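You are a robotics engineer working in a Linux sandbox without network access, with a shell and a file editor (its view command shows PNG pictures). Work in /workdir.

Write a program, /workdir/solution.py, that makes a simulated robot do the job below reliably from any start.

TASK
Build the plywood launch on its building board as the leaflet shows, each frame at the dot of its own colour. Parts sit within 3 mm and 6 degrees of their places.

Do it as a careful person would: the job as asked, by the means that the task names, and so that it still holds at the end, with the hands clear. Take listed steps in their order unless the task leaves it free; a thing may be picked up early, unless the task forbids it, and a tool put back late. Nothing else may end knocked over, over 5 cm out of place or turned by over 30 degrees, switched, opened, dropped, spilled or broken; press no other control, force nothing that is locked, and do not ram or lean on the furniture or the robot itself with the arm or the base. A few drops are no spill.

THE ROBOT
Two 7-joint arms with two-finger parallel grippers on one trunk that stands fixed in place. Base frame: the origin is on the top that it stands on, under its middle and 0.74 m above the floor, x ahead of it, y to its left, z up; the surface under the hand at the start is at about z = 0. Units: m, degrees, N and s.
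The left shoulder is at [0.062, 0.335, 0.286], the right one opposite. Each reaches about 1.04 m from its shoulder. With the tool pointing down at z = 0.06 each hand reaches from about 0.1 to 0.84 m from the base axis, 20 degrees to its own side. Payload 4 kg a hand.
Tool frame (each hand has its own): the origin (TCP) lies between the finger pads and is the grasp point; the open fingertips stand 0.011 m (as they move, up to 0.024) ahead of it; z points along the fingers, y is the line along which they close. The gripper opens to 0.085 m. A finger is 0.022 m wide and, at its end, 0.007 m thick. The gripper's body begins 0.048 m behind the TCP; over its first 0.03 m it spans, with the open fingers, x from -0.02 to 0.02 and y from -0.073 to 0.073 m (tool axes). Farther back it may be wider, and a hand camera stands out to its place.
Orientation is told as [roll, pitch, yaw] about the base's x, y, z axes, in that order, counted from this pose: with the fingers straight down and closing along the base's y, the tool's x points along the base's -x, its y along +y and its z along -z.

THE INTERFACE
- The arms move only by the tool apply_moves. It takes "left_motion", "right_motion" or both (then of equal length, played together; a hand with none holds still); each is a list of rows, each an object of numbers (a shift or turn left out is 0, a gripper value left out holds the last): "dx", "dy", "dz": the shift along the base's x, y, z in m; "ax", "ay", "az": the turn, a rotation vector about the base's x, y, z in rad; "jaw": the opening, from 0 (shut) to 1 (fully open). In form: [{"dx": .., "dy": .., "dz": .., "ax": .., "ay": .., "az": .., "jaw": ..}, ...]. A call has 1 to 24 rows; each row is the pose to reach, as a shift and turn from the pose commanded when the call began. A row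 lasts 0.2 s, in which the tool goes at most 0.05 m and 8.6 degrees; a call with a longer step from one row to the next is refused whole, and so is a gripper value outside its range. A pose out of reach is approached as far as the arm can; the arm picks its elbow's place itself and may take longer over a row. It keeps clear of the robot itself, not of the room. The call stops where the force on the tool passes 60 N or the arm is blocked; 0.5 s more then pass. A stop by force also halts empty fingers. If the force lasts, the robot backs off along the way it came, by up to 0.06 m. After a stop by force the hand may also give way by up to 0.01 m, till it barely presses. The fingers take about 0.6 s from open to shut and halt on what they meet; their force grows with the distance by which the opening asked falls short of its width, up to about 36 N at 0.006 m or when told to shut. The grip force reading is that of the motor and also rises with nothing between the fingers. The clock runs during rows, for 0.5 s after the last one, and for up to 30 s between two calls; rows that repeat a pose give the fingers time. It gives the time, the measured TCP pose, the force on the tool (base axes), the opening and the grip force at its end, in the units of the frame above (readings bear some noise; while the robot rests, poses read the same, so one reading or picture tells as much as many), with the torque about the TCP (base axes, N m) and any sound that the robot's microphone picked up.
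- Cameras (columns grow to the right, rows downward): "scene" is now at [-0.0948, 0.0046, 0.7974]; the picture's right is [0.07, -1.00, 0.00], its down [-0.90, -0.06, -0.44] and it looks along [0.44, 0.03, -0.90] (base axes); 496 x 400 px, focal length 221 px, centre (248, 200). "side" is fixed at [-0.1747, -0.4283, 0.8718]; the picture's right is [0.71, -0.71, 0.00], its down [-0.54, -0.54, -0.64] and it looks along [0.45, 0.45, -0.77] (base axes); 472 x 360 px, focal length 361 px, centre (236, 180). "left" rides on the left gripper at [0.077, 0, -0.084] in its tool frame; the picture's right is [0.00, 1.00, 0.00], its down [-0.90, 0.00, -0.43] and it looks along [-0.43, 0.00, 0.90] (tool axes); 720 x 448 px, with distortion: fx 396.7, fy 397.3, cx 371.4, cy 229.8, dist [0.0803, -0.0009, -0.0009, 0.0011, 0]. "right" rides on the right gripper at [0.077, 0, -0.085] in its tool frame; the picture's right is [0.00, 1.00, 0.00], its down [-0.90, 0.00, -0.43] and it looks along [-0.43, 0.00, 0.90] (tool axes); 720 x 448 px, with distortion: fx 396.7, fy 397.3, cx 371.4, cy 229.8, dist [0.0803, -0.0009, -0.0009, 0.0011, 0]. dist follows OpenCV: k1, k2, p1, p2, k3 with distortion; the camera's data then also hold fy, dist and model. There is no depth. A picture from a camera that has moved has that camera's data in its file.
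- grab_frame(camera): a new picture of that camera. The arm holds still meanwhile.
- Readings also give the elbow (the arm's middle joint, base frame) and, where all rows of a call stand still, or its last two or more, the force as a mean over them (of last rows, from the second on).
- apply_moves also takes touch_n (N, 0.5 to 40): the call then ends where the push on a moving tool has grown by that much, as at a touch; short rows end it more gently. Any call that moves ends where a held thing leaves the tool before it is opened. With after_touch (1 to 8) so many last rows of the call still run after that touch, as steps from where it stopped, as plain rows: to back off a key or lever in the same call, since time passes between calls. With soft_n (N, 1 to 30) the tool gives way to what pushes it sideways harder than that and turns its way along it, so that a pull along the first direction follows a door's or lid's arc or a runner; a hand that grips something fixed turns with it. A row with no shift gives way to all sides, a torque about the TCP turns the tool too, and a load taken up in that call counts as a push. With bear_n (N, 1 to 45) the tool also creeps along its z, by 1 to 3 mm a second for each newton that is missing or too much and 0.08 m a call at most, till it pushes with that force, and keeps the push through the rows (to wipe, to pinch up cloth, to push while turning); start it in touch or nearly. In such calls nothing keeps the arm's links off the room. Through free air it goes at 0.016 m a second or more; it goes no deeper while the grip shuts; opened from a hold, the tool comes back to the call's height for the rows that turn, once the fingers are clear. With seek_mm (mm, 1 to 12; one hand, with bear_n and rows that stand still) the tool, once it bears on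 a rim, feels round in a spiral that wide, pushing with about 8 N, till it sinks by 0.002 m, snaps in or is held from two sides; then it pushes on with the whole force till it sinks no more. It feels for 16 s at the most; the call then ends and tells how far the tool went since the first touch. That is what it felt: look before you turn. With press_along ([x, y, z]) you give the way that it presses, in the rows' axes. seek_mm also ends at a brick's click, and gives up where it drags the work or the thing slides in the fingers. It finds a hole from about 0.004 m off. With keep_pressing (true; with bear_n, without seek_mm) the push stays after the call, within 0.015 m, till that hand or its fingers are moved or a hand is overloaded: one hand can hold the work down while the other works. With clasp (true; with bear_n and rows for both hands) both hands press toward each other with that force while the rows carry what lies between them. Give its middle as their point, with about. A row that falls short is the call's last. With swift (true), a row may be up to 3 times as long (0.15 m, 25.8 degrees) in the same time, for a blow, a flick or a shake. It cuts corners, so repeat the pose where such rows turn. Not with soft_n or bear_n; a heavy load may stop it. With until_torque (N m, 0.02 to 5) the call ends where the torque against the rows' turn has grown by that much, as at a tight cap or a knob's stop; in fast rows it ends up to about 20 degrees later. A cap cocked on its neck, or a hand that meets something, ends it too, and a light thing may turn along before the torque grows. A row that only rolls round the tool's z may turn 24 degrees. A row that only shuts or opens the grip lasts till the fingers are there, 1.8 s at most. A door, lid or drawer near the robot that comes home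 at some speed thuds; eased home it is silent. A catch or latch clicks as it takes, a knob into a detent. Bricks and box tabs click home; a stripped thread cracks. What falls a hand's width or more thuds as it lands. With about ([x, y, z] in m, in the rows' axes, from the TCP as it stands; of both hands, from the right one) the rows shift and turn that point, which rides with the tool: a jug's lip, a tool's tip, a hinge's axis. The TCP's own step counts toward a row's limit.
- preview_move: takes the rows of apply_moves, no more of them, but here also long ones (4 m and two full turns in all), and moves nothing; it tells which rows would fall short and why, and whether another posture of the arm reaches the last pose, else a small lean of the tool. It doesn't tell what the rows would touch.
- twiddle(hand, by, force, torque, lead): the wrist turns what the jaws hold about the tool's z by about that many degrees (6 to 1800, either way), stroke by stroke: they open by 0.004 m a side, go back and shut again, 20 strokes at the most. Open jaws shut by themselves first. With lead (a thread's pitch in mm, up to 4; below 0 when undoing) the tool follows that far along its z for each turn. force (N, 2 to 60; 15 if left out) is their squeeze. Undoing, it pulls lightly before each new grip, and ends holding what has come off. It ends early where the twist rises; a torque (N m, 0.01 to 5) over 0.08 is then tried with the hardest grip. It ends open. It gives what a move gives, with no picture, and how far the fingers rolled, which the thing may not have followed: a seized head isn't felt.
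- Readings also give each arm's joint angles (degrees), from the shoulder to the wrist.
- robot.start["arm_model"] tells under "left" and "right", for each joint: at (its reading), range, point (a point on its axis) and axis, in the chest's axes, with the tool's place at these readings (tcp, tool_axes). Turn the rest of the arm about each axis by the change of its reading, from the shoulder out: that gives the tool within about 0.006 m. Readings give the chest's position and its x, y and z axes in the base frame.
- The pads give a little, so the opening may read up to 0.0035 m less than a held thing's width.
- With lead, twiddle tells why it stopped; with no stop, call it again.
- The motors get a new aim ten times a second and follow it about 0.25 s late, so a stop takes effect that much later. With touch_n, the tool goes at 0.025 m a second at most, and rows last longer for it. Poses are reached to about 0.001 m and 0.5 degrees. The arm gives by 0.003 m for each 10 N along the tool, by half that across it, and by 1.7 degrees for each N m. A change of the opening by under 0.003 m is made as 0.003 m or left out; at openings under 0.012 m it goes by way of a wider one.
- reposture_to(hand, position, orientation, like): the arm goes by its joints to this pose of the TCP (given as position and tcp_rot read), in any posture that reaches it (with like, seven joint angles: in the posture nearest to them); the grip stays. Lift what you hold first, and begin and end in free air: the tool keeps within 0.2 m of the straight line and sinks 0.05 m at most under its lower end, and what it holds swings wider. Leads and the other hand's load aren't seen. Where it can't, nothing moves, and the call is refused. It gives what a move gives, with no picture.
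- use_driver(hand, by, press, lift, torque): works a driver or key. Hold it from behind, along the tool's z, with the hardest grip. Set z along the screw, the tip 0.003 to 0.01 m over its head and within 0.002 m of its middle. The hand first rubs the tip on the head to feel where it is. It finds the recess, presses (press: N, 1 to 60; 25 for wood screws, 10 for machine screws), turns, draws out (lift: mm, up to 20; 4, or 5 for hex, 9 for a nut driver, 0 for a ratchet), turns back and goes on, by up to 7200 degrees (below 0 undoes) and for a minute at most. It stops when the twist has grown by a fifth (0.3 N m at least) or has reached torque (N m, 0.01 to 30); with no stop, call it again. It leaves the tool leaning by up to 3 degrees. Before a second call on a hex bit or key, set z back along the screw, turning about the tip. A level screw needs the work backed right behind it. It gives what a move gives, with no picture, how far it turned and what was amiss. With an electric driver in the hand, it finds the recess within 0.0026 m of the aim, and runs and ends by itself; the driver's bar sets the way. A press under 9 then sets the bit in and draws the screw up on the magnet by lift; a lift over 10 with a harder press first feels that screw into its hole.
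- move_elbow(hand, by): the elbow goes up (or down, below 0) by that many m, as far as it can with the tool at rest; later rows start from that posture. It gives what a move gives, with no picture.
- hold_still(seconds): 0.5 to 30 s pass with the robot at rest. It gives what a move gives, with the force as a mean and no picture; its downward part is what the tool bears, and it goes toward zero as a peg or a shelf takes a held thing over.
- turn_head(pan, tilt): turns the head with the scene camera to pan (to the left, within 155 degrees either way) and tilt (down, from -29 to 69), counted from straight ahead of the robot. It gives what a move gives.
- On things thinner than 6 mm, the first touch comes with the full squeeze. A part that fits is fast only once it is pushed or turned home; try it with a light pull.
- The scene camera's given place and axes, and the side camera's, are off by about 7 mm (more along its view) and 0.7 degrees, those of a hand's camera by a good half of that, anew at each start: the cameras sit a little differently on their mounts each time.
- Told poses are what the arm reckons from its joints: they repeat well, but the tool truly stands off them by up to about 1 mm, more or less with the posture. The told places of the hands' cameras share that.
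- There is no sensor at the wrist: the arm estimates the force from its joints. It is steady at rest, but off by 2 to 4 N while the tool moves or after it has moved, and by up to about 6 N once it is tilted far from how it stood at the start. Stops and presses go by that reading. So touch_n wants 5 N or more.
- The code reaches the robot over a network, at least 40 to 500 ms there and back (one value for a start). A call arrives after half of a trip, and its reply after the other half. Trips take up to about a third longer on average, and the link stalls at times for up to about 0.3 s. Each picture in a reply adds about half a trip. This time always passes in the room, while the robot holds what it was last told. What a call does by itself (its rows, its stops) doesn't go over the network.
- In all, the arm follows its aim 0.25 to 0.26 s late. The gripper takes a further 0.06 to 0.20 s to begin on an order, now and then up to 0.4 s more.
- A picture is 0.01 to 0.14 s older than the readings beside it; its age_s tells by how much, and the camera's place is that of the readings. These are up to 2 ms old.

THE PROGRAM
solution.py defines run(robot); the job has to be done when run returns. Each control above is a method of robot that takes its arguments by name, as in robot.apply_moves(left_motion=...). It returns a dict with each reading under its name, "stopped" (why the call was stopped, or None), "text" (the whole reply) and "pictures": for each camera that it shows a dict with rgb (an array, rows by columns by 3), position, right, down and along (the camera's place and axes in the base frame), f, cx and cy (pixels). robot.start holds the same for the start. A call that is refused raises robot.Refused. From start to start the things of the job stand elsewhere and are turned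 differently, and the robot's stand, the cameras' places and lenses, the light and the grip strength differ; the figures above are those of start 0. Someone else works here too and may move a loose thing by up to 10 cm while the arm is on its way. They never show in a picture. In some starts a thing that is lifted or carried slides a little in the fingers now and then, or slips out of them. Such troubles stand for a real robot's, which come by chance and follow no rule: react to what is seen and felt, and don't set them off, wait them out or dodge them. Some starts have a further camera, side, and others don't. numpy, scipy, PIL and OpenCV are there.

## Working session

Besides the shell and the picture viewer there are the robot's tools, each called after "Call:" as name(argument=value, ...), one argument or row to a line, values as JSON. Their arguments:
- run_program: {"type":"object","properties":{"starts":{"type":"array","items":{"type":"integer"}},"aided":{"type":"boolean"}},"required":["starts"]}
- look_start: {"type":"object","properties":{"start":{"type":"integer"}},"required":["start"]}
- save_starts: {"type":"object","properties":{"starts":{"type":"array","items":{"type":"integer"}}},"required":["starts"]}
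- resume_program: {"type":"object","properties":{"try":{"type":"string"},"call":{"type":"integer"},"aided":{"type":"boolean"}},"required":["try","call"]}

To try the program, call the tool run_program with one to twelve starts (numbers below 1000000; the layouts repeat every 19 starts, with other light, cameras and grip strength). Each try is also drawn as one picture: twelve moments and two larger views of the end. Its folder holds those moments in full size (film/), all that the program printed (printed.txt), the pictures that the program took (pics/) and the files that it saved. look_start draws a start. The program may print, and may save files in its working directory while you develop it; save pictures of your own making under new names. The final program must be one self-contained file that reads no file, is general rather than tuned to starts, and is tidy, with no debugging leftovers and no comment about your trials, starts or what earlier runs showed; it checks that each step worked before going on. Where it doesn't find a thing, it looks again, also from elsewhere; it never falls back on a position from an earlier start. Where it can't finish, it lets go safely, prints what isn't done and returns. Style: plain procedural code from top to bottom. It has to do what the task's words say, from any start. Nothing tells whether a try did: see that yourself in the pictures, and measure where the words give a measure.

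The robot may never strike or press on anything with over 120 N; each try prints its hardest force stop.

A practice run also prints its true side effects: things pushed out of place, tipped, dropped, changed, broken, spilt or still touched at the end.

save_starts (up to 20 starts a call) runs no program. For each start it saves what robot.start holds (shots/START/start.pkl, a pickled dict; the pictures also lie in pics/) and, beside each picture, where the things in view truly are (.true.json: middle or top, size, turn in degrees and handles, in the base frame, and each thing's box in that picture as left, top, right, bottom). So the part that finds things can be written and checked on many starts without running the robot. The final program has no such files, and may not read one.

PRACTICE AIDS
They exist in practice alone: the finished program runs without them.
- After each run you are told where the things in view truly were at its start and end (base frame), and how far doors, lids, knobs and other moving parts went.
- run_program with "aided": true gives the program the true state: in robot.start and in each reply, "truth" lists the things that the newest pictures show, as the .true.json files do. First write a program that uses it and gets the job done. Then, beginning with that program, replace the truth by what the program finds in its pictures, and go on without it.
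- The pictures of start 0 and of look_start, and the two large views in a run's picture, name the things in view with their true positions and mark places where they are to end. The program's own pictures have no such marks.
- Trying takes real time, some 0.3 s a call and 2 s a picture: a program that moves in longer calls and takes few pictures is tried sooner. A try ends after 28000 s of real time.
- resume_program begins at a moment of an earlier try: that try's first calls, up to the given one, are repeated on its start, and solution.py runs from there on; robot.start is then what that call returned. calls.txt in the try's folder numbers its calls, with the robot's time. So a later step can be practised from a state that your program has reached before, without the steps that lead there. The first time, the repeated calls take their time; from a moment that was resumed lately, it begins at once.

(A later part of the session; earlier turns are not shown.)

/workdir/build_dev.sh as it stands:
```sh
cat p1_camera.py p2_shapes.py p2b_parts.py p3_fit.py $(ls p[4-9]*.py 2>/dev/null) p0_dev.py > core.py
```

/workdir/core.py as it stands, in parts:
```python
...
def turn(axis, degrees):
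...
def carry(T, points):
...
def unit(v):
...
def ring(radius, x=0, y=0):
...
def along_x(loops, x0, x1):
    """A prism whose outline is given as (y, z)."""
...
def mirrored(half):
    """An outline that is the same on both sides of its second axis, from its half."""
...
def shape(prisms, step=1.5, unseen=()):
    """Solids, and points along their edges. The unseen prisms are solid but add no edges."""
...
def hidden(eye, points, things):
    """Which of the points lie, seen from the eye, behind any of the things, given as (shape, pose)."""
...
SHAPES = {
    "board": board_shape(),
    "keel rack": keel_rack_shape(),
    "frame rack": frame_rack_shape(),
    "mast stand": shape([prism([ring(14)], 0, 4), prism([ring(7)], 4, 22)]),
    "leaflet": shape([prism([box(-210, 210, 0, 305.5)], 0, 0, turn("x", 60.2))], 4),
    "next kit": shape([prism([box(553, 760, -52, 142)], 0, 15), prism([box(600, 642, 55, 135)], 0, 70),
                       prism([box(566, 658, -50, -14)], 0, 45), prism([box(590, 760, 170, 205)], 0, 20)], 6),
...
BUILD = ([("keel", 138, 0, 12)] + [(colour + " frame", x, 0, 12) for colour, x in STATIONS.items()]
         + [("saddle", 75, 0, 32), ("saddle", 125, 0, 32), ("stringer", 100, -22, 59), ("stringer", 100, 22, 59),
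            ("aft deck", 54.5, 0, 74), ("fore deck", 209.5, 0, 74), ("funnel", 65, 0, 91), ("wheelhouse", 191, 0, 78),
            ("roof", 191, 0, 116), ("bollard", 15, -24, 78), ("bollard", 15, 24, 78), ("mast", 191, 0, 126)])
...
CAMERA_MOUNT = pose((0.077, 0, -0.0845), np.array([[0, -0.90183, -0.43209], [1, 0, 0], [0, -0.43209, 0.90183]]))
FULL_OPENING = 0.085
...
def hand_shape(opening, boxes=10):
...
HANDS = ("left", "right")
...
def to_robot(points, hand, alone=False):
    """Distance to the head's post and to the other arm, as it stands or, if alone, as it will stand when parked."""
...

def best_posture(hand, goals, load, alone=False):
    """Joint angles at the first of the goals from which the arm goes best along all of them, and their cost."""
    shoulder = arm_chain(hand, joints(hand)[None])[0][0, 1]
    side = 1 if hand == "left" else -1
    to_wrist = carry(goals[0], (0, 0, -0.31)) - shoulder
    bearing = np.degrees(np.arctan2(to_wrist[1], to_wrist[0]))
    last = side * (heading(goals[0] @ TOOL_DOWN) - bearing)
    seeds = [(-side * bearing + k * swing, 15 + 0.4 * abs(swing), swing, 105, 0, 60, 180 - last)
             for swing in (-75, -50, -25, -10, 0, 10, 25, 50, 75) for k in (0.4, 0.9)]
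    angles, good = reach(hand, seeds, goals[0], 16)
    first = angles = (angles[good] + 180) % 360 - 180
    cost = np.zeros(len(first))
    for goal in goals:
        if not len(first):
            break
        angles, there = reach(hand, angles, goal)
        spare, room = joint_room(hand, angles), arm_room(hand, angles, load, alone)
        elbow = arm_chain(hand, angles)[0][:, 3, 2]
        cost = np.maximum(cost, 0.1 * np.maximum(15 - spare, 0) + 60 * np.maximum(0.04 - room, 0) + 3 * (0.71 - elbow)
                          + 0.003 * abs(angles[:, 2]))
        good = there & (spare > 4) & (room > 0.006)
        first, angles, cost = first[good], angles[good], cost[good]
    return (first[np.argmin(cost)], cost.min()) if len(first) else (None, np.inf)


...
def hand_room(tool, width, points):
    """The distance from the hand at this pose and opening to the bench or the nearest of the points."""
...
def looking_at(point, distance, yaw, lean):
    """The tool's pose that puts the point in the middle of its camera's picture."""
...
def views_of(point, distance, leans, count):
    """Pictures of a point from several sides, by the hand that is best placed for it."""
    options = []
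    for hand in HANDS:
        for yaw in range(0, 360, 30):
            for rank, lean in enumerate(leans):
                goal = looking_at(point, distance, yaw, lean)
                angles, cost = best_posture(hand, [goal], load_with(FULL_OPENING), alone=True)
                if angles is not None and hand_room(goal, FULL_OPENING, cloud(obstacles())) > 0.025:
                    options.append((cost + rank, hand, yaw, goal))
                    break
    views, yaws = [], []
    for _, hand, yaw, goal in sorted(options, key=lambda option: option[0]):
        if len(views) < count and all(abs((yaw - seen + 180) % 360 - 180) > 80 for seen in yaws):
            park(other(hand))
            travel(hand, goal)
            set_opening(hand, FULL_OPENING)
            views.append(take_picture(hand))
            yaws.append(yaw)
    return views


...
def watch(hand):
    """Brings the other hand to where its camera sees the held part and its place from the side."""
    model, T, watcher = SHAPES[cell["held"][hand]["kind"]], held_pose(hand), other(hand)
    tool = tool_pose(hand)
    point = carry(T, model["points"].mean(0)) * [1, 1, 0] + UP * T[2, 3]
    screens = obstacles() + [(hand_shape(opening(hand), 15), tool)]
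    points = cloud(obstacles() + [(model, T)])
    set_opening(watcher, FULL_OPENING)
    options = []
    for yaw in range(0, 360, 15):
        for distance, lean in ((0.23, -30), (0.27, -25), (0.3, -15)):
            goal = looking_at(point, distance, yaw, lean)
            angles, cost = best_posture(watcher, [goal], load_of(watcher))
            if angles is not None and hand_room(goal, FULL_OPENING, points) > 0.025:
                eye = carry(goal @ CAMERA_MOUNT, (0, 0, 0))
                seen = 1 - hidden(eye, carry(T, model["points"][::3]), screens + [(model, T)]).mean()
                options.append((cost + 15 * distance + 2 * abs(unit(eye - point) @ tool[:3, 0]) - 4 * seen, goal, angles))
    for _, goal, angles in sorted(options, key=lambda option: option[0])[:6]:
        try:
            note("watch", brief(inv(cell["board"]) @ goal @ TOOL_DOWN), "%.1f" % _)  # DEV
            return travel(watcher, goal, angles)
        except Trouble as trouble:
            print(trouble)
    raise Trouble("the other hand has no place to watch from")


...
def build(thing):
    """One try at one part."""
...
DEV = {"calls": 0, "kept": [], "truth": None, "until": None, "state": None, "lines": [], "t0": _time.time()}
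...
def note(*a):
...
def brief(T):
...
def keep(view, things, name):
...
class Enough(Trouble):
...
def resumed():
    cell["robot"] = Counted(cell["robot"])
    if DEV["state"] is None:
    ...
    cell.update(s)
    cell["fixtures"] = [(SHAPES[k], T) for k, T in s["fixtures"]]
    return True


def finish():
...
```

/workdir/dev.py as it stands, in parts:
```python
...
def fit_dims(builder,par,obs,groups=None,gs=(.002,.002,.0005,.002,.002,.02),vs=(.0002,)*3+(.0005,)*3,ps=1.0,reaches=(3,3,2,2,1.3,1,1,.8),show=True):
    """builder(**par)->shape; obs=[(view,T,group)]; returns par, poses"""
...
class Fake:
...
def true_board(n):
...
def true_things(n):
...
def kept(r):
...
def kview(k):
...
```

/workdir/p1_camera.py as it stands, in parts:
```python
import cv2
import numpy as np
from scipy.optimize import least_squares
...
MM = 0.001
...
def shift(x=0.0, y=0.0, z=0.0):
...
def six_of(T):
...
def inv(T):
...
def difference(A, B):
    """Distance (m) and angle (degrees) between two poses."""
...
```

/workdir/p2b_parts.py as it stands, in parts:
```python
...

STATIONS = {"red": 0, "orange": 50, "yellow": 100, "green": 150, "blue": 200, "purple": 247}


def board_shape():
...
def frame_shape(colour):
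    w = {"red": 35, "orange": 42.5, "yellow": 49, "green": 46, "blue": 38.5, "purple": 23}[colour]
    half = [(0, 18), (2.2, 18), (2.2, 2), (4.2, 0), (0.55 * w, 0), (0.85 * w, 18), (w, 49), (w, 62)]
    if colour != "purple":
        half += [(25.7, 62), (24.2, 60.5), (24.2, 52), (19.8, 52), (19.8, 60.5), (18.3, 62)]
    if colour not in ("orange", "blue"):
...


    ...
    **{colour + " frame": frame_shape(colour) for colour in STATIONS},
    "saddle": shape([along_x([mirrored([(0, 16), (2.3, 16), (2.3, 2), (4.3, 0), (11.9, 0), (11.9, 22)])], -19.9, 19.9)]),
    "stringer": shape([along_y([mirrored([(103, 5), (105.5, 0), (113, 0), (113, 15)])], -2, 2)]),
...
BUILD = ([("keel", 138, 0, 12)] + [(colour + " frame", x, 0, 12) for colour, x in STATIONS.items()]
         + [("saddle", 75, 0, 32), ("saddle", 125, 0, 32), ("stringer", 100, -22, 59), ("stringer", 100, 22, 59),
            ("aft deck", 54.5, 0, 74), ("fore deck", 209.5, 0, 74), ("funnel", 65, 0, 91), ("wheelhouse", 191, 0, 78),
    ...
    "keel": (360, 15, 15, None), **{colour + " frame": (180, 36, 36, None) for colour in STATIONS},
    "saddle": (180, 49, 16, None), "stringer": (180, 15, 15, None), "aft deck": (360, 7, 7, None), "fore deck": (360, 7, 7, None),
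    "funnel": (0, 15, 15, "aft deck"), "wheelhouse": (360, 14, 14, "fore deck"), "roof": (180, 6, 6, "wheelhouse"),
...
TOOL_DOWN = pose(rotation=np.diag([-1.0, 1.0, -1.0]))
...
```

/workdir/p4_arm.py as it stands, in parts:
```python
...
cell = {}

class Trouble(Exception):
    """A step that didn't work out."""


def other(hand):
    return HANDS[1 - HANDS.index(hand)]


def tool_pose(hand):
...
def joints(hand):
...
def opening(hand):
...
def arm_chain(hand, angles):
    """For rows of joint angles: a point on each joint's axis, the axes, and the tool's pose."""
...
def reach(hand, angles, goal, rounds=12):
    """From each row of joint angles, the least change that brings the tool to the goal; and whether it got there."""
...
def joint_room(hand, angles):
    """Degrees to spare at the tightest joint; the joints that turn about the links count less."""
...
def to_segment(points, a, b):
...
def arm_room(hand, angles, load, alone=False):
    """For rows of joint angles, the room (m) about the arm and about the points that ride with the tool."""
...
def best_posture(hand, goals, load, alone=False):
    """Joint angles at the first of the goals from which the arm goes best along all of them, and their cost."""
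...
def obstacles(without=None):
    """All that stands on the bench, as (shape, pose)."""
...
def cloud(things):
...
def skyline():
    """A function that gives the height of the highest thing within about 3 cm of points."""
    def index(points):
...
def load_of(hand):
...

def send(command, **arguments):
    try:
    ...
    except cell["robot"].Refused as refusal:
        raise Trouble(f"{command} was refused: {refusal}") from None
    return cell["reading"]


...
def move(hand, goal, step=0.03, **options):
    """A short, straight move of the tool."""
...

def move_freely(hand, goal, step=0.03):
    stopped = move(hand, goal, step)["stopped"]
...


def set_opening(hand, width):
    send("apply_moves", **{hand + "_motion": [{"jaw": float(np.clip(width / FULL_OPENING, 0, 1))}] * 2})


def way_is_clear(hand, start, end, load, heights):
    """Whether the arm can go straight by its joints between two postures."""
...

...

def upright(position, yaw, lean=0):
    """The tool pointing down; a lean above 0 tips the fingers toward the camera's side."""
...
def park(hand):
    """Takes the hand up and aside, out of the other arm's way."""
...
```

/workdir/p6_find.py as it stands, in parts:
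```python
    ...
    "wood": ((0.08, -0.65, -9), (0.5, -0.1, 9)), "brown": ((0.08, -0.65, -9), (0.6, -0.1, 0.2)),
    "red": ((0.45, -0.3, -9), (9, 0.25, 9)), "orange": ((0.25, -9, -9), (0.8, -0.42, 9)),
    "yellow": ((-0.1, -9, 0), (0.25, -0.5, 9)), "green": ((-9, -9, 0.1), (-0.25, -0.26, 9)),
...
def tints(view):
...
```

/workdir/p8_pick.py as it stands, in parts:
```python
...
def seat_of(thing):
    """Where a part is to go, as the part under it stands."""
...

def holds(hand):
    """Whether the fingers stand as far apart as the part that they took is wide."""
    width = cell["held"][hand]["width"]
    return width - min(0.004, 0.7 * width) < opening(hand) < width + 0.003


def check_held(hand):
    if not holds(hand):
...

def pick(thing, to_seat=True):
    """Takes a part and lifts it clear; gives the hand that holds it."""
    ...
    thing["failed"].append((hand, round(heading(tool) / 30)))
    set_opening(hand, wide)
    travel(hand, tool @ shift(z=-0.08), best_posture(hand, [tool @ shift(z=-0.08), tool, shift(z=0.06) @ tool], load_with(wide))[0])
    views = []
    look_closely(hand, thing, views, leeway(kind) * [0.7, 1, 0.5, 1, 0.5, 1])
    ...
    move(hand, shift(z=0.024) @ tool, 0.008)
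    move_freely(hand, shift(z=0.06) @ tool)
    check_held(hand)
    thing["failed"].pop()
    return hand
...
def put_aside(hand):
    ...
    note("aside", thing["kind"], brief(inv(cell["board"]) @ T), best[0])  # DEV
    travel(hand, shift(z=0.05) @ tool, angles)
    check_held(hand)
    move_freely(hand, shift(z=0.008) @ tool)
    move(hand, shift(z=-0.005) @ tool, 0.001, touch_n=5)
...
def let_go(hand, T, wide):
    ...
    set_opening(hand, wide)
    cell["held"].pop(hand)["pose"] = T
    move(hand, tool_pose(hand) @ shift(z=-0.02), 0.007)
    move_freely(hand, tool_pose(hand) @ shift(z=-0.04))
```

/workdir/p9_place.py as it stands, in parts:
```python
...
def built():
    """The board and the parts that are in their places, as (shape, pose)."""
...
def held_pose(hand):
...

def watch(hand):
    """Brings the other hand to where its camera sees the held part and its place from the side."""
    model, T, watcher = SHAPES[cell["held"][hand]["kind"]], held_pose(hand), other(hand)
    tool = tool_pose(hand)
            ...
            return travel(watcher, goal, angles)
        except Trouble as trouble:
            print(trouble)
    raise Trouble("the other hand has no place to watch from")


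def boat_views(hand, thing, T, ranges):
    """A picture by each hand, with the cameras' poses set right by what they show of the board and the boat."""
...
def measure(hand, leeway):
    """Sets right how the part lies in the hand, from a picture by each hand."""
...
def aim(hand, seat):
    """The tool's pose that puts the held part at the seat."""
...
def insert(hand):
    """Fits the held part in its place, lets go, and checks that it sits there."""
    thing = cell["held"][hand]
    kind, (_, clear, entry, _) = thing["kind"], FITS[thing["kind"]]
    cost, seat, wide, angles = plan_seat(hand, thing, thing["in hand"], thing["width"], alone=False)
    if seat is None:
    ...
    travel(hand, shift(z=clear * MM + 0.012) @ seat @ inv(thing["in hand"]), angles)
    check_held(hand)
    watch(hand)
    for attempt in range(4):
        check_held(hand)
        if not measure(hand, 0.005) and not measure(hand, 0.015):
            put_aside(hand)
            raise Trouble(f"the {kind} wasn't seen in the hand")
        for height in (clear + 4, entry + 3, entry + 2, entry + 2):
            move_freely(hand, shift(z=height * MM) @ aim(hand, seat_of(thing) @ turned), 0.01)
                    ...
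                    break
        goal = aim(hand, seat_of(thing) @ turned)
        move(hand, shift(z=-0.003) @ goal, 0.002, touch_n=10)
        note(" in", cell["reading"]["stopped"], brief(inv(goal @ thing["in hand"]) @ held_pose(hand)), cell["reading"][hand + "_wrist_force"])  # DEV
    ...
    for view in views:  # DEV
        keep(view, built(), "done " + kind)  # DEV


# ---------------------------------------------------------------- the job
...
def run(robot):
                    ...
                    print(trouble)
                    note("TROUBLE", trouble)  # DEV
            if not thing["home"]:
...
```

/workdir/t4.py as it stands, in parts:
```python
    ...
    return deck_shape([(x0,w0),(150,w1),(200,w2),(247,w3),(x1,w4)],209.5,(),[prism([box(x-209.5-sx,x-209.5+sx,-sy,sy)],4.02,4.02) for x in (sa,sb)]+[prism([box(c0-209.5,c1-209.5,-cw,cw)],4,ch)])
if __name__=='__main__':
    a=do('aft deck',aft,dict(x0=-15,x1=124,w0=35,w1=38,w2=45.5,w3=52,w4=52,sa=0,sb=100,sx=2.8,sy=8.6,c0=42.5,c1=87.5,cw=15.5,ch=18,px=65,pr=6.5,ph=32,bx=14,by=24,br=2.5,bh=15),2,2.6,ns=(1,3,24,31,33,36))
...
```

View /workdir/view/a.png

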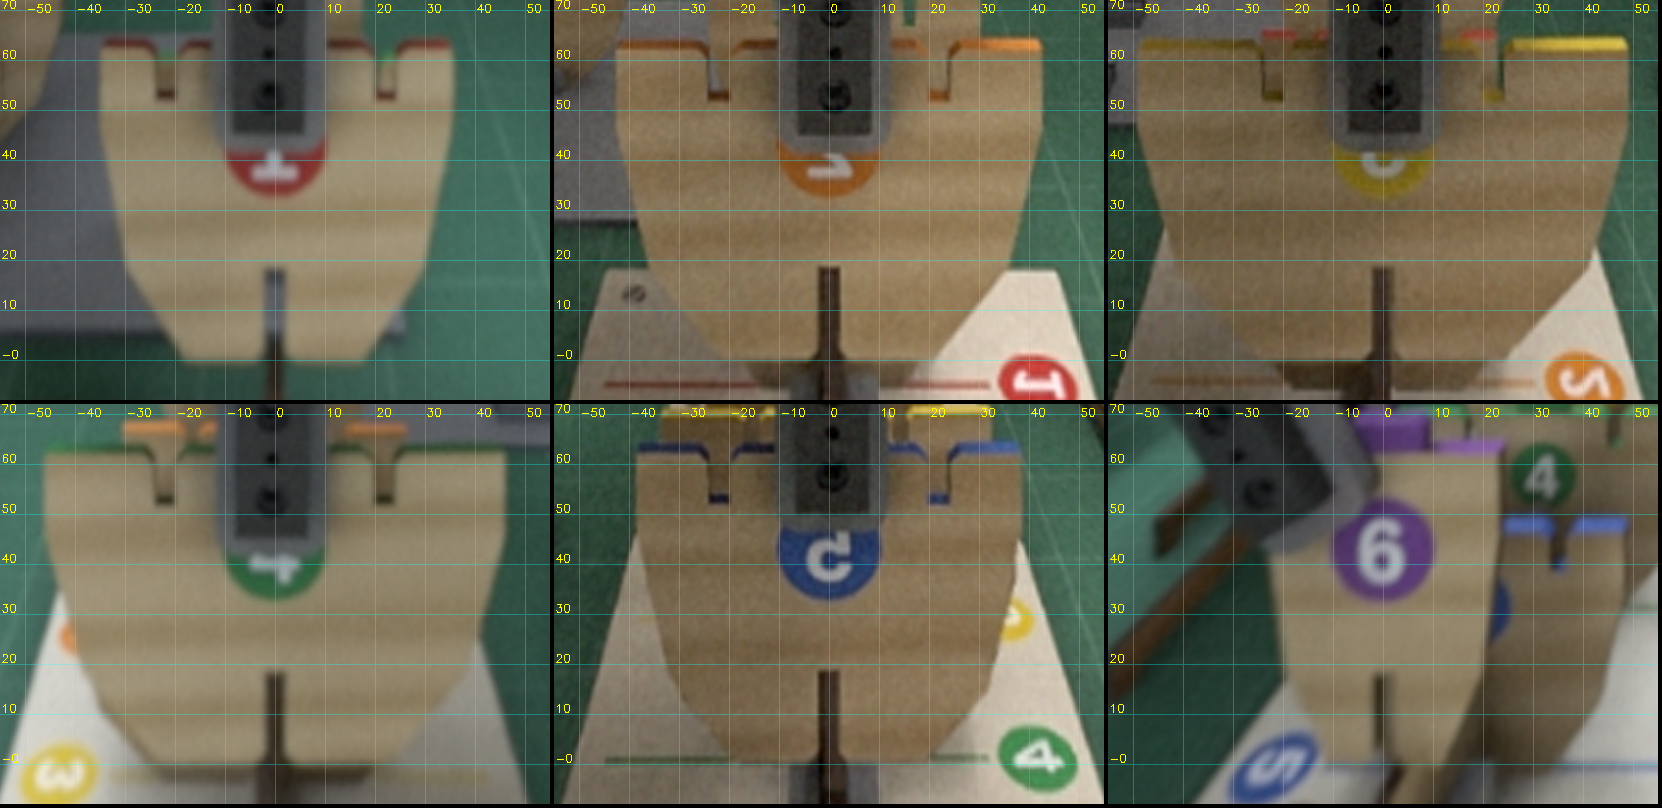

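```bash
cd /workdir && cat >> dev.py <<'EOF'
def obs_of(K,names,most=8):
    ks=[k for k in K if k['name'] in names]; groups={}
    for k in ks: groups.setdefault((os.path.dirname(k['file']),k['call']),[]).append(k)
    gs=list(groups.values()); gs=[gs[i] for i in np.unique(np.linspace(0,len(gs)-1,most).astype(int))]; obs=[]
    for g,kk in enumerate(gs):
        for k in kk:
            V=kview(k); V['screens']=V['screens'][:2]+[(SHAPES[a],T) for a,T in k['things'][:-1]]; obs.append((V,k['things'][-1][1],g))
    return obs
EOF
cat > t7.py <<'EOF'
from dev import *
K=kept('011_start2')+kept('011_start3')
for colour,w0 in {"red": 35, "orange": 42.5, "yellow": 49, "green": 46, "blue": 38.5, "purple": 23}.items():
    def b(w,a,k,kz,sz,ch,fl,t):
        half = [(0, 18), (2.2, 18), (2.2, fl), (2.2+fl, 0), (a, 0), (k, kz), (w, sz), (w, 62)]
        if colour != "purple": half += [(24.2+ch, 62), (24.2, 62-ch), (24.2, 52), (19.8, 52), (19.8, 62-ch), (19.8-ch, 62)]
        if colour not in ("orange", "blue"): half += [(8, 62), (8, 67.5), (6.5, 69)]
        return shape([along_x([mirrored(half)], -t, t)] + [along_x([ring(10, 0, 43)], x, x) for x in (-t-.05, t+.05)])
    print(colour); fit_dims(b,dict(w=w0,a=.5*w0,k=.85*w0,kz=18,sz=47,ch=2,fl=2,t=2),obs_of(K,['held %s frame'%colour],5),gs=(.001,)*3+(.01,)*3,vs=(.0001,)*3+(.0002,)*3,reaches=(2,2,1.3,1,.8))
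def b(l,w,h,s,d,fl): return shape([along_x([mirrored([(0, d), (s, d), (s, fl), (s+fl, 0), (w, 0), (w, h)])], -l, l)])
fit_dims(b,dict(l=19.9,w=11.9,h=22,s=2.3,d=14,fl=1.5),obs_of(K,['held saddle'],8),gs=(.001,)*3+(.01,)*3,vs=(.0001,)*3+(.0002,)*3,reaches=(3,3,2,2,1.3,1,.8))
EOF
python3 t7.py | grep -v groups; grep -A12 "gap 1.8" runs/011_start2/notes.txt | tail -8 | cut -c1-150;  tail -n +330 runs/011_start3/calls.txt | sed -n 48,54p
```

```text
red
w=35.06(0.06) a=17.76(0.22) k=29.52(0.17) kz=18.13(0.41) sz=46.38(0.58) ch=1.89(0.09) fl=1.95(0.40) t=2.00(0.00) | inl 0.80
orange
w=42.63(0.05) a=20.96(0.23) k=35.71(0.16) kz=18.19(0.38) sz=46.07(0.46) ch=2.02(0.07) fl=1.88(0.35) t=2.00(0.00) | inl 0.86
yellow
w=49.17(0.05) a=24.32(0.24) k=41.17(0.20) kz=18.56(0.37) sz=46.23(0.31) ch=2.02(0.06) fl=1.89(0.39) t=2.02(0.01) | inl 0.83
green
w=46.05(0.06) a=22.83(0.21) k=38.52(0.15) kz=18.14(0.33) sz=46.41(0.44) ch=2.04(0.07) fl=1.73(0.37) t=2.00(0.00) | inl 0.81
blue
w=38.52(0.06) a=19.14(0.25) k=32.35(0.16) kz=18.25(0.43) sz=47.32(0.54) ch=1.92(0.08) fl=1.86(0.40) t=2.00(0.00) | inl 0.82
purple
w=22.94(0.10) a=11.37(0.15) k=19.34(0.17) kz=18.06(0.54) sz=47.00(0.76) ch=2.00(1.00) fl=1.97(0.38) t=1.88(0.00) | inl 0.74
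l=19.80(0.04) w=11.74(0.03) h=21.94(0.16) s=2.22(0.08) d=14.30(0.39) fl=2.25(0.41) | inl 0.74
 357  653   held [-0.2 -0.7 -0.1  0.7 -3.1  0.4] 0.73 136 true-est [-0.8 -0.7 -0.0 | 0.4]
 357  653  miss [ 0.2  0.3 18.  -3.2 -2.4 -5.2]
 358  658  in None [-0.2 -0.1 2.5 | 0.4 -0.0 -0.3] [1.7, 0.0, 7.3]
--
 360  658  gap 1.8
 361  662 TROUBLE the right hand didn't get there (out of reach)
 362  664 TROUBLE the right hand didn't get there (out of reach)
 362  664 TROUBLE lost
377 644.4 s grab_frame
378 647.3 s apply_moves
379 649.5 s apply_moves
380 654.3 s reposture_to
381 655.7 s apply_moves
382 657.5 s reposture_to
383 657.6 s grab_frame
```

```bash
cd /workdir && python3 - <<'EOF'
s=open('p2b_parts.py').read()
s=s.replace('''    w = {"red": 35, "orange": 42.5, "yellow": 49, "green": 46, "blue": 38.5, "purple": 23}[colour]
    half = [(0, 18), (2.2, 18), (2.2, 2), (4.2, 0), (0.55 * w, 0), (0.85 * w, 18), (w, 49), (w, 62)]
    if colour != "purple":
        half += [(25.7, 62), (24.2, 60.5), (24.2, 52), (19.8, 52), (19.8, 60.5), (18.3, 62)]''','''    w = FRAME_WIDTHS[colour] / 2
    half = [(0, 18), (2.2, 18), (2.2, 2), (4.2, 0), (0.5 * w, 0), (0.84 * w, 18.3), (w, 46.5), (w, 62)]
    if colour != "purple":
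        half += [(26.2, 62), (24.2, 60), (24.2, 52), (19.8, 52), (19.8, 60), (17.8, 62)]''')
s=s.replace('''"blue": 200, "purple": 247}
''','''"blue": 200, "purple": 247}
FRAME_WIDTHS = {"red": 70, "orange": 85.2, "yellow": 98.2, "green": 92, "blue": 77, "purple": 46}
''',1)
s=s.replace('[(0, 16), (2.3, 16), (2.3, 2), (4.3, 0), (11.9, 0), (11.9, 22)]','[(0, 14), (2.25, 14), (2.25, 2), (4.25, 0), (11.8, 0), (11.8, 22)]')
s=s.replace('("saddle", 75, 0, 32), ("saddle", 125, 0, 32)','("saddle", 75, 0, 34), ("saddle", 125, 0, 34)').replace('"saddle": (180, 49, 16, None)','"saddle": (180, 47, 14, None)')
open('p2b_parts.py','w').write(s)

s=open('p4_arm.py').read()
a=s.index('def way_is_clear('); b=s.index('def upright(')
s=s[:a]+'''def headroom(hand, angles, load, heights):
    """For rows of joint angles, how far the points that ride with the tool are above the things on the bench."""
    tools = arm_chain(hand, angles)[2]
    riders = load @ tools[:, :3, :3].transpose(0, 2, 1) + tools[:, None, :3, 3]
    return (riders[..., 2] - heights(riders)).min(1)


def way_is_clear(hand, start, end, load, heights):
    """Whether the arm can go straight by its joints between two postures."""
    angles = np.linspace(start, end, max(3, int(abs(end - start).max() / 4)))
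    tcp = arm_chain(hand, angles)[2][:, :3, 3]
    if to_segment(tcp, tcp[0], tcp[-1] + 1e-6).max() > 0.15 or tcp[:, 2].min() < min(tcp[[0, -1], 2]) - 0.035:
        return False
    if headroom(hand, angles, load, heights).min() < 0.018:
        return False
    room = arm_room(hand, angles, load)
    return bool((room > np.minimum(0.025, np.minimum(room[0], room[-1]) - 0.002)).all())


def ladder(hand, T, angles, load, heights):
    """The (pose, posture) pairs straight above a pose of the tool, and clear of all things, that the arm can go to."""
    rungs, least = [], min(arm_room(hand, angles[None], load)[0] - 0.002, 0.015)
    for rise in np.arange(0, 0.3, 0.025):
        [angles], [there] = reach(hand, [angles], shift(z=rise) @ T)
        if not there or joint_room(hand, angles[None])[0] < 1 or arm_room(hand, angles[None], load)[0] < least:
            break
        if headroom(hand, angles[None], load, heights)[0] > 0.02:
            rungs.append((shift(z=rise) @ T, angles))
    return rungs[:1] + rungs[1:6:2]


def plan_way(hand, goal, angles, barred):
    """The (pose, posture) pairs of a short way: straight up, on by the joints, and to straight above the goal."""
    load, heights, random = load_of(hand), skyline(), np.random.default_rng(len(barred))
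    starts, ends = ladder(hand, tool_pose(hand), joints(hand), load, heights), ladder(hand, goal, angles, load, heights)
    if not starts or not ends:
        raise Trouble(f"the {hand} hand has no room to rise")
    between = starts[0][1] + random.uniform(0, 1, (400, 1)) * (ends[0][1] - starts[0][1])
    between += random.normal(0, 1, (400, 7)) * [30, 20, 20, 22, 20, 22, 25]
    good = ((joint_room(hand, between) > 6) & (arm_room(hand, between, load) > 0.04) & (headroom(hand, between, load, heights) > 0.04)
            & (arm_chain(hand, between)[2][:, 2, 2] < 0.2))
    stops = starts + ends + [(arm_chain(hand, q[None])[2][0], q) for q in between[good][:50]]
    postures = np.array([q for _, q in stops])
    last = range(len(starts), len(starts) + len(ends))
    costs = abs(postures[:, None] - postures).max(2) + 40
    costs[:, last] += [200 * T[2, 3] for T, _ in ends]
    queue = [(200 * T[2, 3] + costs[k, last].min(), 200 * T[2, 3], [k]) for k, (T, _) in enumerate(starts)]
    reached = set()
    while queue:
        _, cost, way = heapq.heappop(queue)
        if way[-1] in reached or (len(way) > 1 and (any(abs(postures[way[-2:]] - leg).max() < 12 for leg in barred)
                                                    or not way_is_clear(hand, *postures[way[-2:]], load, heights))):
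            continue
        if way[-1] in last:
            return [stops[k] for k in way]
        reached.add(way[-1])
        for k in set(range(len(starts), len(stops))) - reached:
            step = cost + costs[way[-1], k]
            heapq.heappush(queue, (step + (0 if k in last else costs[k, last].min()), step, way + [k]))
    raise Trouble(f"the {hand} arm has no clear way")


def travel(hand, goal, angles=None):
    """Takes the tool up, over everything on the bench, and down to the goal."""
    if angles is None:
        angles = best_posture(hand, [goal], load_of(hand))[0]
    if angles is None:
        raise Trouble(f"the {hand} arm has no posture for the place")
    barred = []
    while len(barred) < 5:
        way = plan_way(hand, goal, angles, barred)
        if way[0][0][2, 3] > tool_pose(hand)[2, 3] + 0.003:
            move_freely(hand, way[0][0])
        for (_, before), (T, posture) in zip(way, way[1:]):
            rotation = Rotation.from_matrix(T[:3, :3] @ TOOL_DOWN[:3, :3]).as_euler("xyz", degrees=True)
            try:
                send("reposture_to", hand=hand, position=T[:3, 3].tolist(), orientation=rotation.tolist(), like=posture.tolist())
            except Refusal:
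                note("refused", hand, np.round(before), np.round(posture))  # DEV
                barred.append(np.array([before, posture]))
                break
            check_arrived(hand, T)
        else:
            if way[-1][0][2, 3] > goal[2, 3] + 0.003:
                move_freely(hand, goal)
            return
    raise Trouble(f"the {hand} arm has no way that the robot takes")


'''+s[b:]
s=s.replace('''class Trouble(Exception):
    """A step that didn't work out."""
''','''class Trouble(Exception):
    """A step that didn't work out."""


class Refusal(Trouble):
    """A call that the robot refused."""
''')
s=s.replace('''        raise Trouble(f"{command} was refused: {refusal}") from None
    return cell["reading"]
''','''        raise Refusal(f"{command} was refused: {refusal}") from None
    for hand in list(cell["held"]):
        if not holds(hand):
            thing = cell["held"].pop(hand)
            thing["last"], thing["pose"] = (tool_pose(hand) @ thing["in hand"])[:3, 3], None
            note("LOST", cell["reading"]["stopped"], opening(hand), brief(tool_pose(hand)))  # DEV
            raise Trouble(f"the {thing['kind']} slipped out of the fingers")
    return cell["reading"]
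''')
s=s.replace('''def send(command''','''def holds(hand):
    """Whether the fingers stand about as far apart as the part that they took is wide."""
    width = cell["held"][hand]["width"]
    return width - min(0.005, 0.7 * width) < opening(hand) < width + 0.004


def send(command''')
a=s.index('def move_freely('); b=s.index('def set_opening(')
s=s[:a]+'''def check_arrived(hand, goal):
    distance, angle = difference(tool_pose(hand), goal)
    if distance > 0.006 or angle > 3:
        note("SHORT", "%.1f mm %.1f deg" % (distance * 1e3, angle), cell["reading"]["text"][:300])  # DEV
        raise Trouble(f"the {hand} hand didn't get there ({cell['reading']['stopped'] or 'out of reach'})")


def move_freely(hand, goal, step=0.03):
    move(hand, goal, step)
    check_arrived(hand, goal)


def move_exactly(hand, goal):
    """A move that is made good till the readings agree with the goal."""
    for _ in range(3):
        move_freely(hand, goal, 0.01)
        distance, angle = difference(tool_pose(hand), goal)
        if distance < 0.0003 and angle < 0.2:
            break


'''+s[b:]
open('p4_arm.py','w').write(s)
s=open('p1_camera.py').read()
s=s.replace('import cv2\n','import heapq\n\nimport cv2\n')
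open('p1_camera.py','w').write(s)

s=open('p8_pick.py').read()
a=s.index('def holds('); b=s.index('def pick(')
s=s[:a]+s[b:]
s=s.replace('''    move_freely(hand, shift(z=0.06) @ tool)
    check_held(hand)
''','''    move_freely(hand, shift(z=0.06) @ tool)
''').replace('''    travel(hand, shift(z=0.05) @ tool, angles)
    check_held(hand)
''','''    travel(hand, shift(z=0.05) @ tool, angles)
''')
s=s.replace('''    set_opening(hand, wide)
    cell["held"].pop(hand)["pose"] = T
''','''    cell["held"].pop(hand)["pose"] = T
    set_opening(hand, wide)
''')
s=s.replace('''    thing = cell["held"][hand]
    points, best = cloud(obstacles()), (np.inf,)''','''    thing = cell["held"][hand]
    park(other(hand))
    points, best = cloud(obstacles()), (np.inf,)''')
open('p8_pick.py','w').write(s)

s=open('p9_place.py').read()
s=s.replace('''    check_held(hand)
    watch(hand)
    for attempt in range(4):
        check_held(hand)
''','''    watch(hand)
    for attempt in range(4):
''')
a=s.index('        for height in (clear + 4'); b=s.index('        goal = aim(hand, seat_of(thing) @ turned)\n')
s=s[:a]+'''        if clear > entry:
            move_freely(hand, shift(z=(clear + 5) * MM) @ aim(hand, seat_of(thing) @ turned), 0.01)
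        for _ in range(3):
            move_exactly(hand, shift(z=(entry + 3) * MM) @ aim(hand, seat_of(thing) @ turned))
            measure(hand, 0.002)
            miss = six_of(inv(aim(hand, seat_of(thing) @ turned) @ thing["in hand"]) @ held_pose(hand))
            note(" miss", np.round(miss * 1e3, 1))  # DEV
            if np.linalg.norm(miss[:2]) < 0.001 and np.linalg.norm(miss[3:]) < 0.015:
                break
        move_exactly(hand, shift(z=(entry + 2) * MM) @ aim(hand, seat_of(thing) @ turned))
'''+s[b:]
s=s.replace('''        keep(view, built(), "done " + kind)  # DEV
''','''        keep(view, built(), "done " + kind)  # DEV
    park(other(hand))
''')
s=s.replace('''                except Trouble as trouble:
                    print(trouble)
                    note("TROUBLE", trouble)  # DEV
''','''                except Trouble as trouble:
                    print(trouble)
                    note("TROUBLE", trouble)  # DEV
                    if isinstance(trouble, Enough) or cell["held"] or "slipped" in str(trouble):  # DEV
                        raise Enough("stop")  # DEV
''')
open('p9_place.py','w').write(s)
s=open('p6_find.py').read()
s=s.replace('"orange": ((0.25, -9, -9), (0.8, -0.42, 9))','"orange": ((0.15, -9, 0.1), (0.8, -0.3, 9))')
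open('p6_find.py','w').write(s)
EOF
sed -i 's/^        note("TROUBLE", trouble)  # DEV//' p9_place.py; sh build_dev.sh; python3 -c "
from dev import *
for f,c in (('runs/011_start1',(537,60)),):
    V=load(sorted(glob.glob(f+'/pics/*left.png'))[4]); V['camera']='left'; V['blocked']=np.zeros(V['rgb'].shape[:2],np.uint8); cell['mat']={}
    print(np.round(tints(V)[60,520:546:2],2))
"; python3 mk.py from=011_start2:7
```

```text
[[ 0.19 -0.4  -0.45]
 [ 0.22 -0.45 -0.46]
 [ 0.23 -0.45 -0.43]
 [ 0.2  -0.41 -0.32]
 [ 0.21 -0.43 -0.34]
 [ 0.23 -0.49 -0.39]
 [ 0.21 -0.43 -0.32]
 [ 0.22 -0.43 -0.26]
 [ 0.3  -0.63 -0.18]
 [ 0.15 -0.49  0.44]
 [ 0.11 -0.52  0.53]
 [ 0.04 -0.4   0.49]
 [-0.22 -0.27  0.26]]
runs/011_start2 call 287
```

Call:
resume_program(
  try="011_start2",
  call=287,
  aided=true,
)

```text
start 2: the program ran to its end; ended at 616 s after 38 calls; force stops 0; side effects: none; picture: runs/012_start2/film.png
truly, at the start (base frame, m): plywood keel middle [0.495, 0.017, 0.035], turned -90.0 degrees; red dot frame middle [0.285, 0.355, 0.039], turned -90.0 degrees; orange dot frame middle [0.415, 0.25, 0.035], turned -90.0 degrees; yellow dot frame middle [0.415, 0.303, 0.039], turned -90.0 degrees; green dot frame middle [0.285, 0.25, 0.039], turned -90.0 degrees; blue dot frame middle [0.415, 0.355, 0.035], turned -90.0 degrees; purple dot frame middle [0.285, 0.303, 0.039], turned -90.0 degrees; ballast saddle middle [0.104, 0.17, 0.011], turned 98.0 degrees; ballast saddle middle [0.507, 0.218, 0.011], turned -151.0 degrees; deck stringer middle [0.261, 0.067, 0.015], turned 23.0 degrees; deck stringer middle [0.594, -0.167, 0.008], turned -7.0 degrees; aft deck middle [0.395, -0.256, 0.016], turned -85.0 degrees; fore deck middle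 [0.653, -0.284, 0.009], turned 7.0 degrees; wheelhouse middle [0.17, -0.04, 0.022], turned -164.0 degrees; wheelhouse roof middle [0.163, -0.261, 0.012], turned 62.0 degrees; ship funnel middle [0.374, 0.438, 0.021], turned -44.0 degrees
truly, at the end (base frame, m): plywood keel middle [0.29, 0.017, 0.043], turned -90.0 degrees; red dot frame middle [0.29, 0.155, 0.047], turned -90.0 degrees; orange dot frame middle [0.29, 0.105, 0.043], turned -90.0 degrees; yellow dot frame middle [0.29, 0.055, 0.047], turned -90.0 degrees; green dot frame middle [0.29, 0.005, 0.047], turned -90.0 degrees; blue dot frame middle [0.29, -0.045, 0.043], turned -90.0 degrees; purple dot frame middle [0.29, -0.092, 0.047], turned 89.0 degrees; ballast saddle middle [0.29, 0.08, 0.045], turned -90.0 degrees; ballast saddle middle [0.507, 0.218, 0.011], turned -151.0 degrees; deck stringer middle [0.172, 0.157, 0.008], turned 90.0 degrees; deck stringer middle [0.594, -0.167, 0.008], turned -7.0 degrees; aft deck middle [0.395, -0.256, 0.016], turned -85.0 degrees; fore deck middle [0.653, -0.284, 0.009], turned 7.0 degrees; wheelhouse middle [0.17, -0.04, 0.022], turned -164.0 degrees; wheelhouse roof middle [0.163, -0.261, 0.012], turned 62.0 degrees; ship funnel middle [0.374, 0.438, 0.021], turned -44.0 degrees
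the left arm has no clear way
the right hand has no room to rise
the right hand has no room to rise
the right hand has no room to rise
the saddle isn't fitted
t 614.8 calls 325 real 178
```

```bash
cd /workdir; grep -vE "view|held \[|close|down|shut" runs/012*/notes.txt | cut -c1-140
```

```text
 287  543 === part 7 saddle call 287 real 141
 287  543 grip saddle right cost 1.5 [0.0 0.0 31.8 | 0.0 0.0 0.0] (0.0238, 0.0398)
 302  582 watch [102.5 -99.5 218.2 | -0.0 -25.0 105.1] 3.4
 314  601  miss [-0.3 -0.1 17.  -3.4 -9.7 -1.6]
 318  608  in None [-0.2 0.5 2.2 | 0.3 0.5 0.2] [1.1, -2.5, 6.2]
 320  608  gap 0.9
 325  615  done saddle [-0.2 0.2 1.0 | 0.3 -0.7 0.1] 0.89 true-est [-0.7 -0.2 0.9 | 0.1]
 325  615 TROUBLE the left arm has no clear way
 325  615 === part 8 saddle call 325 real 177
 325  615 grip saddle left cost 1.0 [0.0 0.0 31.8 | 0.0 0.0 0.0] (0.0238, 0.0398)
 325  615 TROUBLE the right hand has no room to rise
 325  615 grip saddle left cost 1.0 [0.0 0.0 31.8 | 0.0 0.0 0.0] (0.0238, 0.0398)
 325  615 TROUBLE the right hand has no room to rise
 325  615 grip saddle left cost 1.0 [0.0 0.0 31.8 | 0.0 0.0 0.0] (0.0238, 0.0398)
 325  615 TROUBLE the right hand has no room to rise
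```

```bash
cd /workdir && python3 - <<'EOF'
s=open('p0_dev.py').read()
s=s.replace('''    cell["fixtures"] = [(SHAPES[k], T) for k, T in s["fixtures"]]
    return True''','''    cell["fixtures"] = [(SHAPES[k], T) for k, T in s["fixtures"]]
    for thing, (kind, x, y, z) in zip(cell["things"], BUILD):
        thing["seat"] = shift(x * MM, y * MM, z * MM)
    return True''')
open('p0_dev.py','w').write(s)
s=open('p4_arm.py').read()
s=s.replace('''    between = starts[0][1] + random.uniform(0, 1, (400, 1)) * (ends[0][1] - starts[0][1])
    between += random.normal(0, 1, (400, 7)) * [30, 20, 20, 22, 20, 22, 25]
''','''    between = starts[0][1] + random.uniform(-0.3, 1.3, (600, 1)).clip(0, 1) * (ends[0][1] - starts[0][1])
    between += random.normal(0, 1, (600, 7)) * random.uniform(0.3, 1, (600, 1)) * [35, 25, 25, 25, 25, 25, 30]
''').replace("for q in between[good][:50]]","for q in between[good][:80]]")
s=s.replace('def best_posture(hand, goals, load, alone=False):','def best_posture(hand, goals, load, alone=False, margin=0.006):').replace('(room > 0.006)','(room > margin)')
open('p4_arm.py','w').write(s)
s=open('p9_place.py').read()
a=s.index('    options = []\n    for yaw in range(0, 360, 15):'); b=s.index('    for _, goal, angles in sorted(options')
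s=s[:a]+'''    options = []
    for yaw in range(0, 360, 15):
        for distance, lean in ((0.23, -30), (0.27, -25), (0.32, -20)):
            goal = looking_at(point, distance, yaw, lean)
            eye = carry(goal @ CAMERA_MOUNT, (0, 0, 0))
            seen = 1 - hidden(eye, carry(T, model["points"][::5]), screens).mean()
            options.append((15 * distance + 2 * abs(unit(eye - point) @ tool[:3, 0]) - 4 * seen, goal))
    ranked = []
    for cost, goal in sorted(options, key=lambda option: option[0]):
        if (len(ranked) < 3 or cost + 0.4 < min(option[0] for option in ranked)) and to_robot(carry(goal, load_of(watcher)), watcher).min() > 0.035:
            angles, strain = best_posture(watcher, [goal], load_of(watcher), margin=0.035)
            if angles is not None and hand_room(goal, FULL_OPENING, points) > 0.025:
                ranked.append((cost + strain, goal, angles))
'''+s[b:]
s=s.replace("for _, goal, angles in sorted(options, key=lambda option: option[0])[:6]:","for _, goal, angles in sorted(ranked, key=lambda option: option[0]):")
s=s.replace('''    screens = obstacles() + [(hand_shape(opening(hand), 15), tool)]
''','''    screens = built() + [(hand_shape(opening(hand), 15), tool)]
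''')
open('p9_place.py','w').write(s)
EOF
cat > kin.py <<'EOF'
"""kinematics-only dry run: python3 kin.py N..."""
import core,sys,time,dev
from dev import *
BOLL={1:[(509,117),(182,237)],3:[(427,7),(520,159)],8:[(335,-64),(108,248)],5:[(199,-129),(280,93)],10:[(366,-52),(270,160)],12:[(278,101),(128,93)],13:[(371,175),(347,102)],14:[(32,241),(261,251)],17:[(330,-100),(262,100)],18:[(268,109),(282,252)]}
LEAFS=[(73,288,-1),(58,284,0),(65,266,0),(68,269,3),(42,270,-3),(67,280,0),(66,264,0),(91,256,4),(75,279,0),(106,248,0),(12,287,0),(-18,252,-1),(104,282,-1),(75,278,0),(82,279,0),(76,277,-1),(76,259,-4),(68,250,0),(74,279,0)]
class Kin(Fake):
    def __init__(s,n): Fake.__init__(s,n); s.r['stopped']=None; s.r['text']=''; s.t=0
    def reposture_to(s,hand,position,orientation,like):
        s.t+=1+abs(np.array(like)-joints(hand)).max()/19; r=Fake.reposture_to(s,hand,position,orientation,like); r['t']=s.t; return r
    def apply_moves(s,**k):
        hand=[h for h in HANDS if h+'_motion' in k][0]; row=k[hand+'_motion'][-1]
        if 'touch_n' in k and hand in cell['held']: row['dz']+=.003
        r=Fake.apply_moves(s,**k); s.t+=.7+.2*len(k[hand+'_motion']); r['t']=s.t
        if row.get('jaw')==0: r[hand+'_opening']=s.width
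        return r
def setup(n):
    F=Kin(n); B=true_board(n); th=true_things(n); L=LEAFS[n]
    th+=[('mast',B@shift(-.015,.19,.004))]+[('bollard',B@shift(x*MM,y*MM)) for x,y in BOLL.get(n,[(340,100),(340,-80)])]
    things=[]
    for kind,x,y,z in BUILD:
        k=[a for a,_ in th].index(kind); things.append({"kind": kind, "seat": shift(x * MM, y * MM, z * MM), "pose": th.pop(k)[1], "home": False, "failed": [],"bow":9})
    cell.update(mat={},robot=F,start=F.start,reading=F.r,board=B,mount={},held={},things=things,parked={},leaflets=[B@shift(L[0]*MM,L[1]*MM)@turn('z',L[2]),B@shift(.826,.277)],
        fixtures=[(SHAPES['board'],B),(SHAPES['next kit'],B),(SHAPES['keel rack'],B@shift(.135,.16)),(SHAPES['frame rack'],B@shift(-.1475,.06)),(SHAPES['mast stand'],B@shift(-.015,.19))])
    return F
LOG=[]
core.note=lambda *a: LOG.append(' '.join(map(str,a)))
core.look_closely=lambda *a,**k: None
core.measure=lambda *a: True
core.boat_views=lambda *a: []
core.refit=lambda thing,*a: (thing['pose'],1)
_pg=core.plan_grip
def pg(*a,**k):
    r=_pg(*a,**k); cell['robot'].width=r[2]; return r
core.plan_grip=pg
if __name__=='__main__':
  for n in map(int,sys.argv[1:]):
    F=setup(n); t=time.time(); LOG.clear(); park('right'); park('left'); out=[]
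    for thing in cell['things']:
        for a in range(3):
            try:
                if not thing['home']: build(thing)
            except Trouble as e: out.append('%s: %s'%(thing['kind'],e))
        if not thing['home']: out.append('FAILED'); break
    hi=[l for l in LOG if l.startswith('grip') and float(l.split('cost ')[1].split()[0])>3]
    print(n,'cpu %.0f sim %.0f'%(time.time()-t,F.t),out,[' '.join(l.split('[')[0].split()[1:])+' '+l.split('|')[1].split()[1] for l in hi],flush=True)
    open('/tmp/kin%d.txt'%n,'w').write('\n'.join(LOG))
EOF
sh build_dev.sh; export OMP_NUM_THREADS=1 OPENBLAS_NUM_THREADS=1; (python3 -m cProfile -o /tmp/prof kin.py 2 & python3 kin.py 0; wait); python3 -c "
import pstats; pstats.Stats('/tmp/prof').sort_stats('cumtime').print_stats(22)" | tail -26 | cut -c1-130
```

```text
the right arm has no clear way
the right arm has no clear way
0 cpu 94 sim 953 [] ['purple frame left cost 5.6 -30.0', 'funnel right cost 3.4 -30.0']
the right arm has no clear way
2 cpu 147 sim 942 ['bollard: the left arm has no clear way', 'bollard: the right hand has no room to rise', 'bollard: the right hand has no room to rise', 'bollard: the right hand has no room to rise', 'FAILED'] ['purple frame left cost 5.6 -30.0', 'stringer right cost 3.3 0.0']

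   ncalls  tottime  percall  cumtime  percall filename:lineno(function)
    512/1    0.007    0.000  148.672  148.672 {built-in method builtins.exec}
        1    0.001    0.001  148.672  148.672 kin.py:1(<module>)
       20    0.001    0.000  146.093    7.305 /workdir/core.py:1534(build)
       21    0.002    0.000   89.475    4.261 /workdir/core.py:1293(pick)
       21    0.000    0.000   81.490    3.880 kin.py:32(pg)
       21    0.027    0.001   81.490    3.880 /workdir/core.py:1256(plan_grip)
     9613    2.324    0.000   66.398    0.007 /workdir/core.py:657(hand_room)
     1323    0.036    0.000   64.202    0.049 /workdir/core.py:1223(jaw_room)
42439/34501    0.064    0.000   64.192    0.002 {built-in method builtins.min}
    11907    0.021    0.000   64.140    0.005 /workdir/core.py:1228(<genexpr>)
      161    0.026    0.000   62.499    0.388 /workdir/core.py:1242(plan_seat)
  1296466   60.149    0.000   60.149    0.000 {method 'reduce' of 'numpy.ufunc' objects}
   166071   10.672    0.000   54.562    0.000 /workdir/core.py:563(to_box)
    10566    0.670    0.000   54.423    0.005 /workdir/core.py:597(arm_room)
       17    0.004    0.000   54.384    3.199 /workdir/core.py:1485(insert)
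       85    0.026    0.000   54.098    0.636 /workdir/core.py:799(travel)
       85    0.390    0.005   53.612    0.631 /workdir/core.py:768(plan_way)
    21703    8.038    0.000   39.497    0.002 /workdir/core.py:585(to_robot)
     7421    0.225    0.000   33.617    0.005 /workdir/core.py:744(way_is_clear)
   276514    0.172    0.000   30.003    0.000 {method 'max' of 'numpy.ndarray' objects}
```

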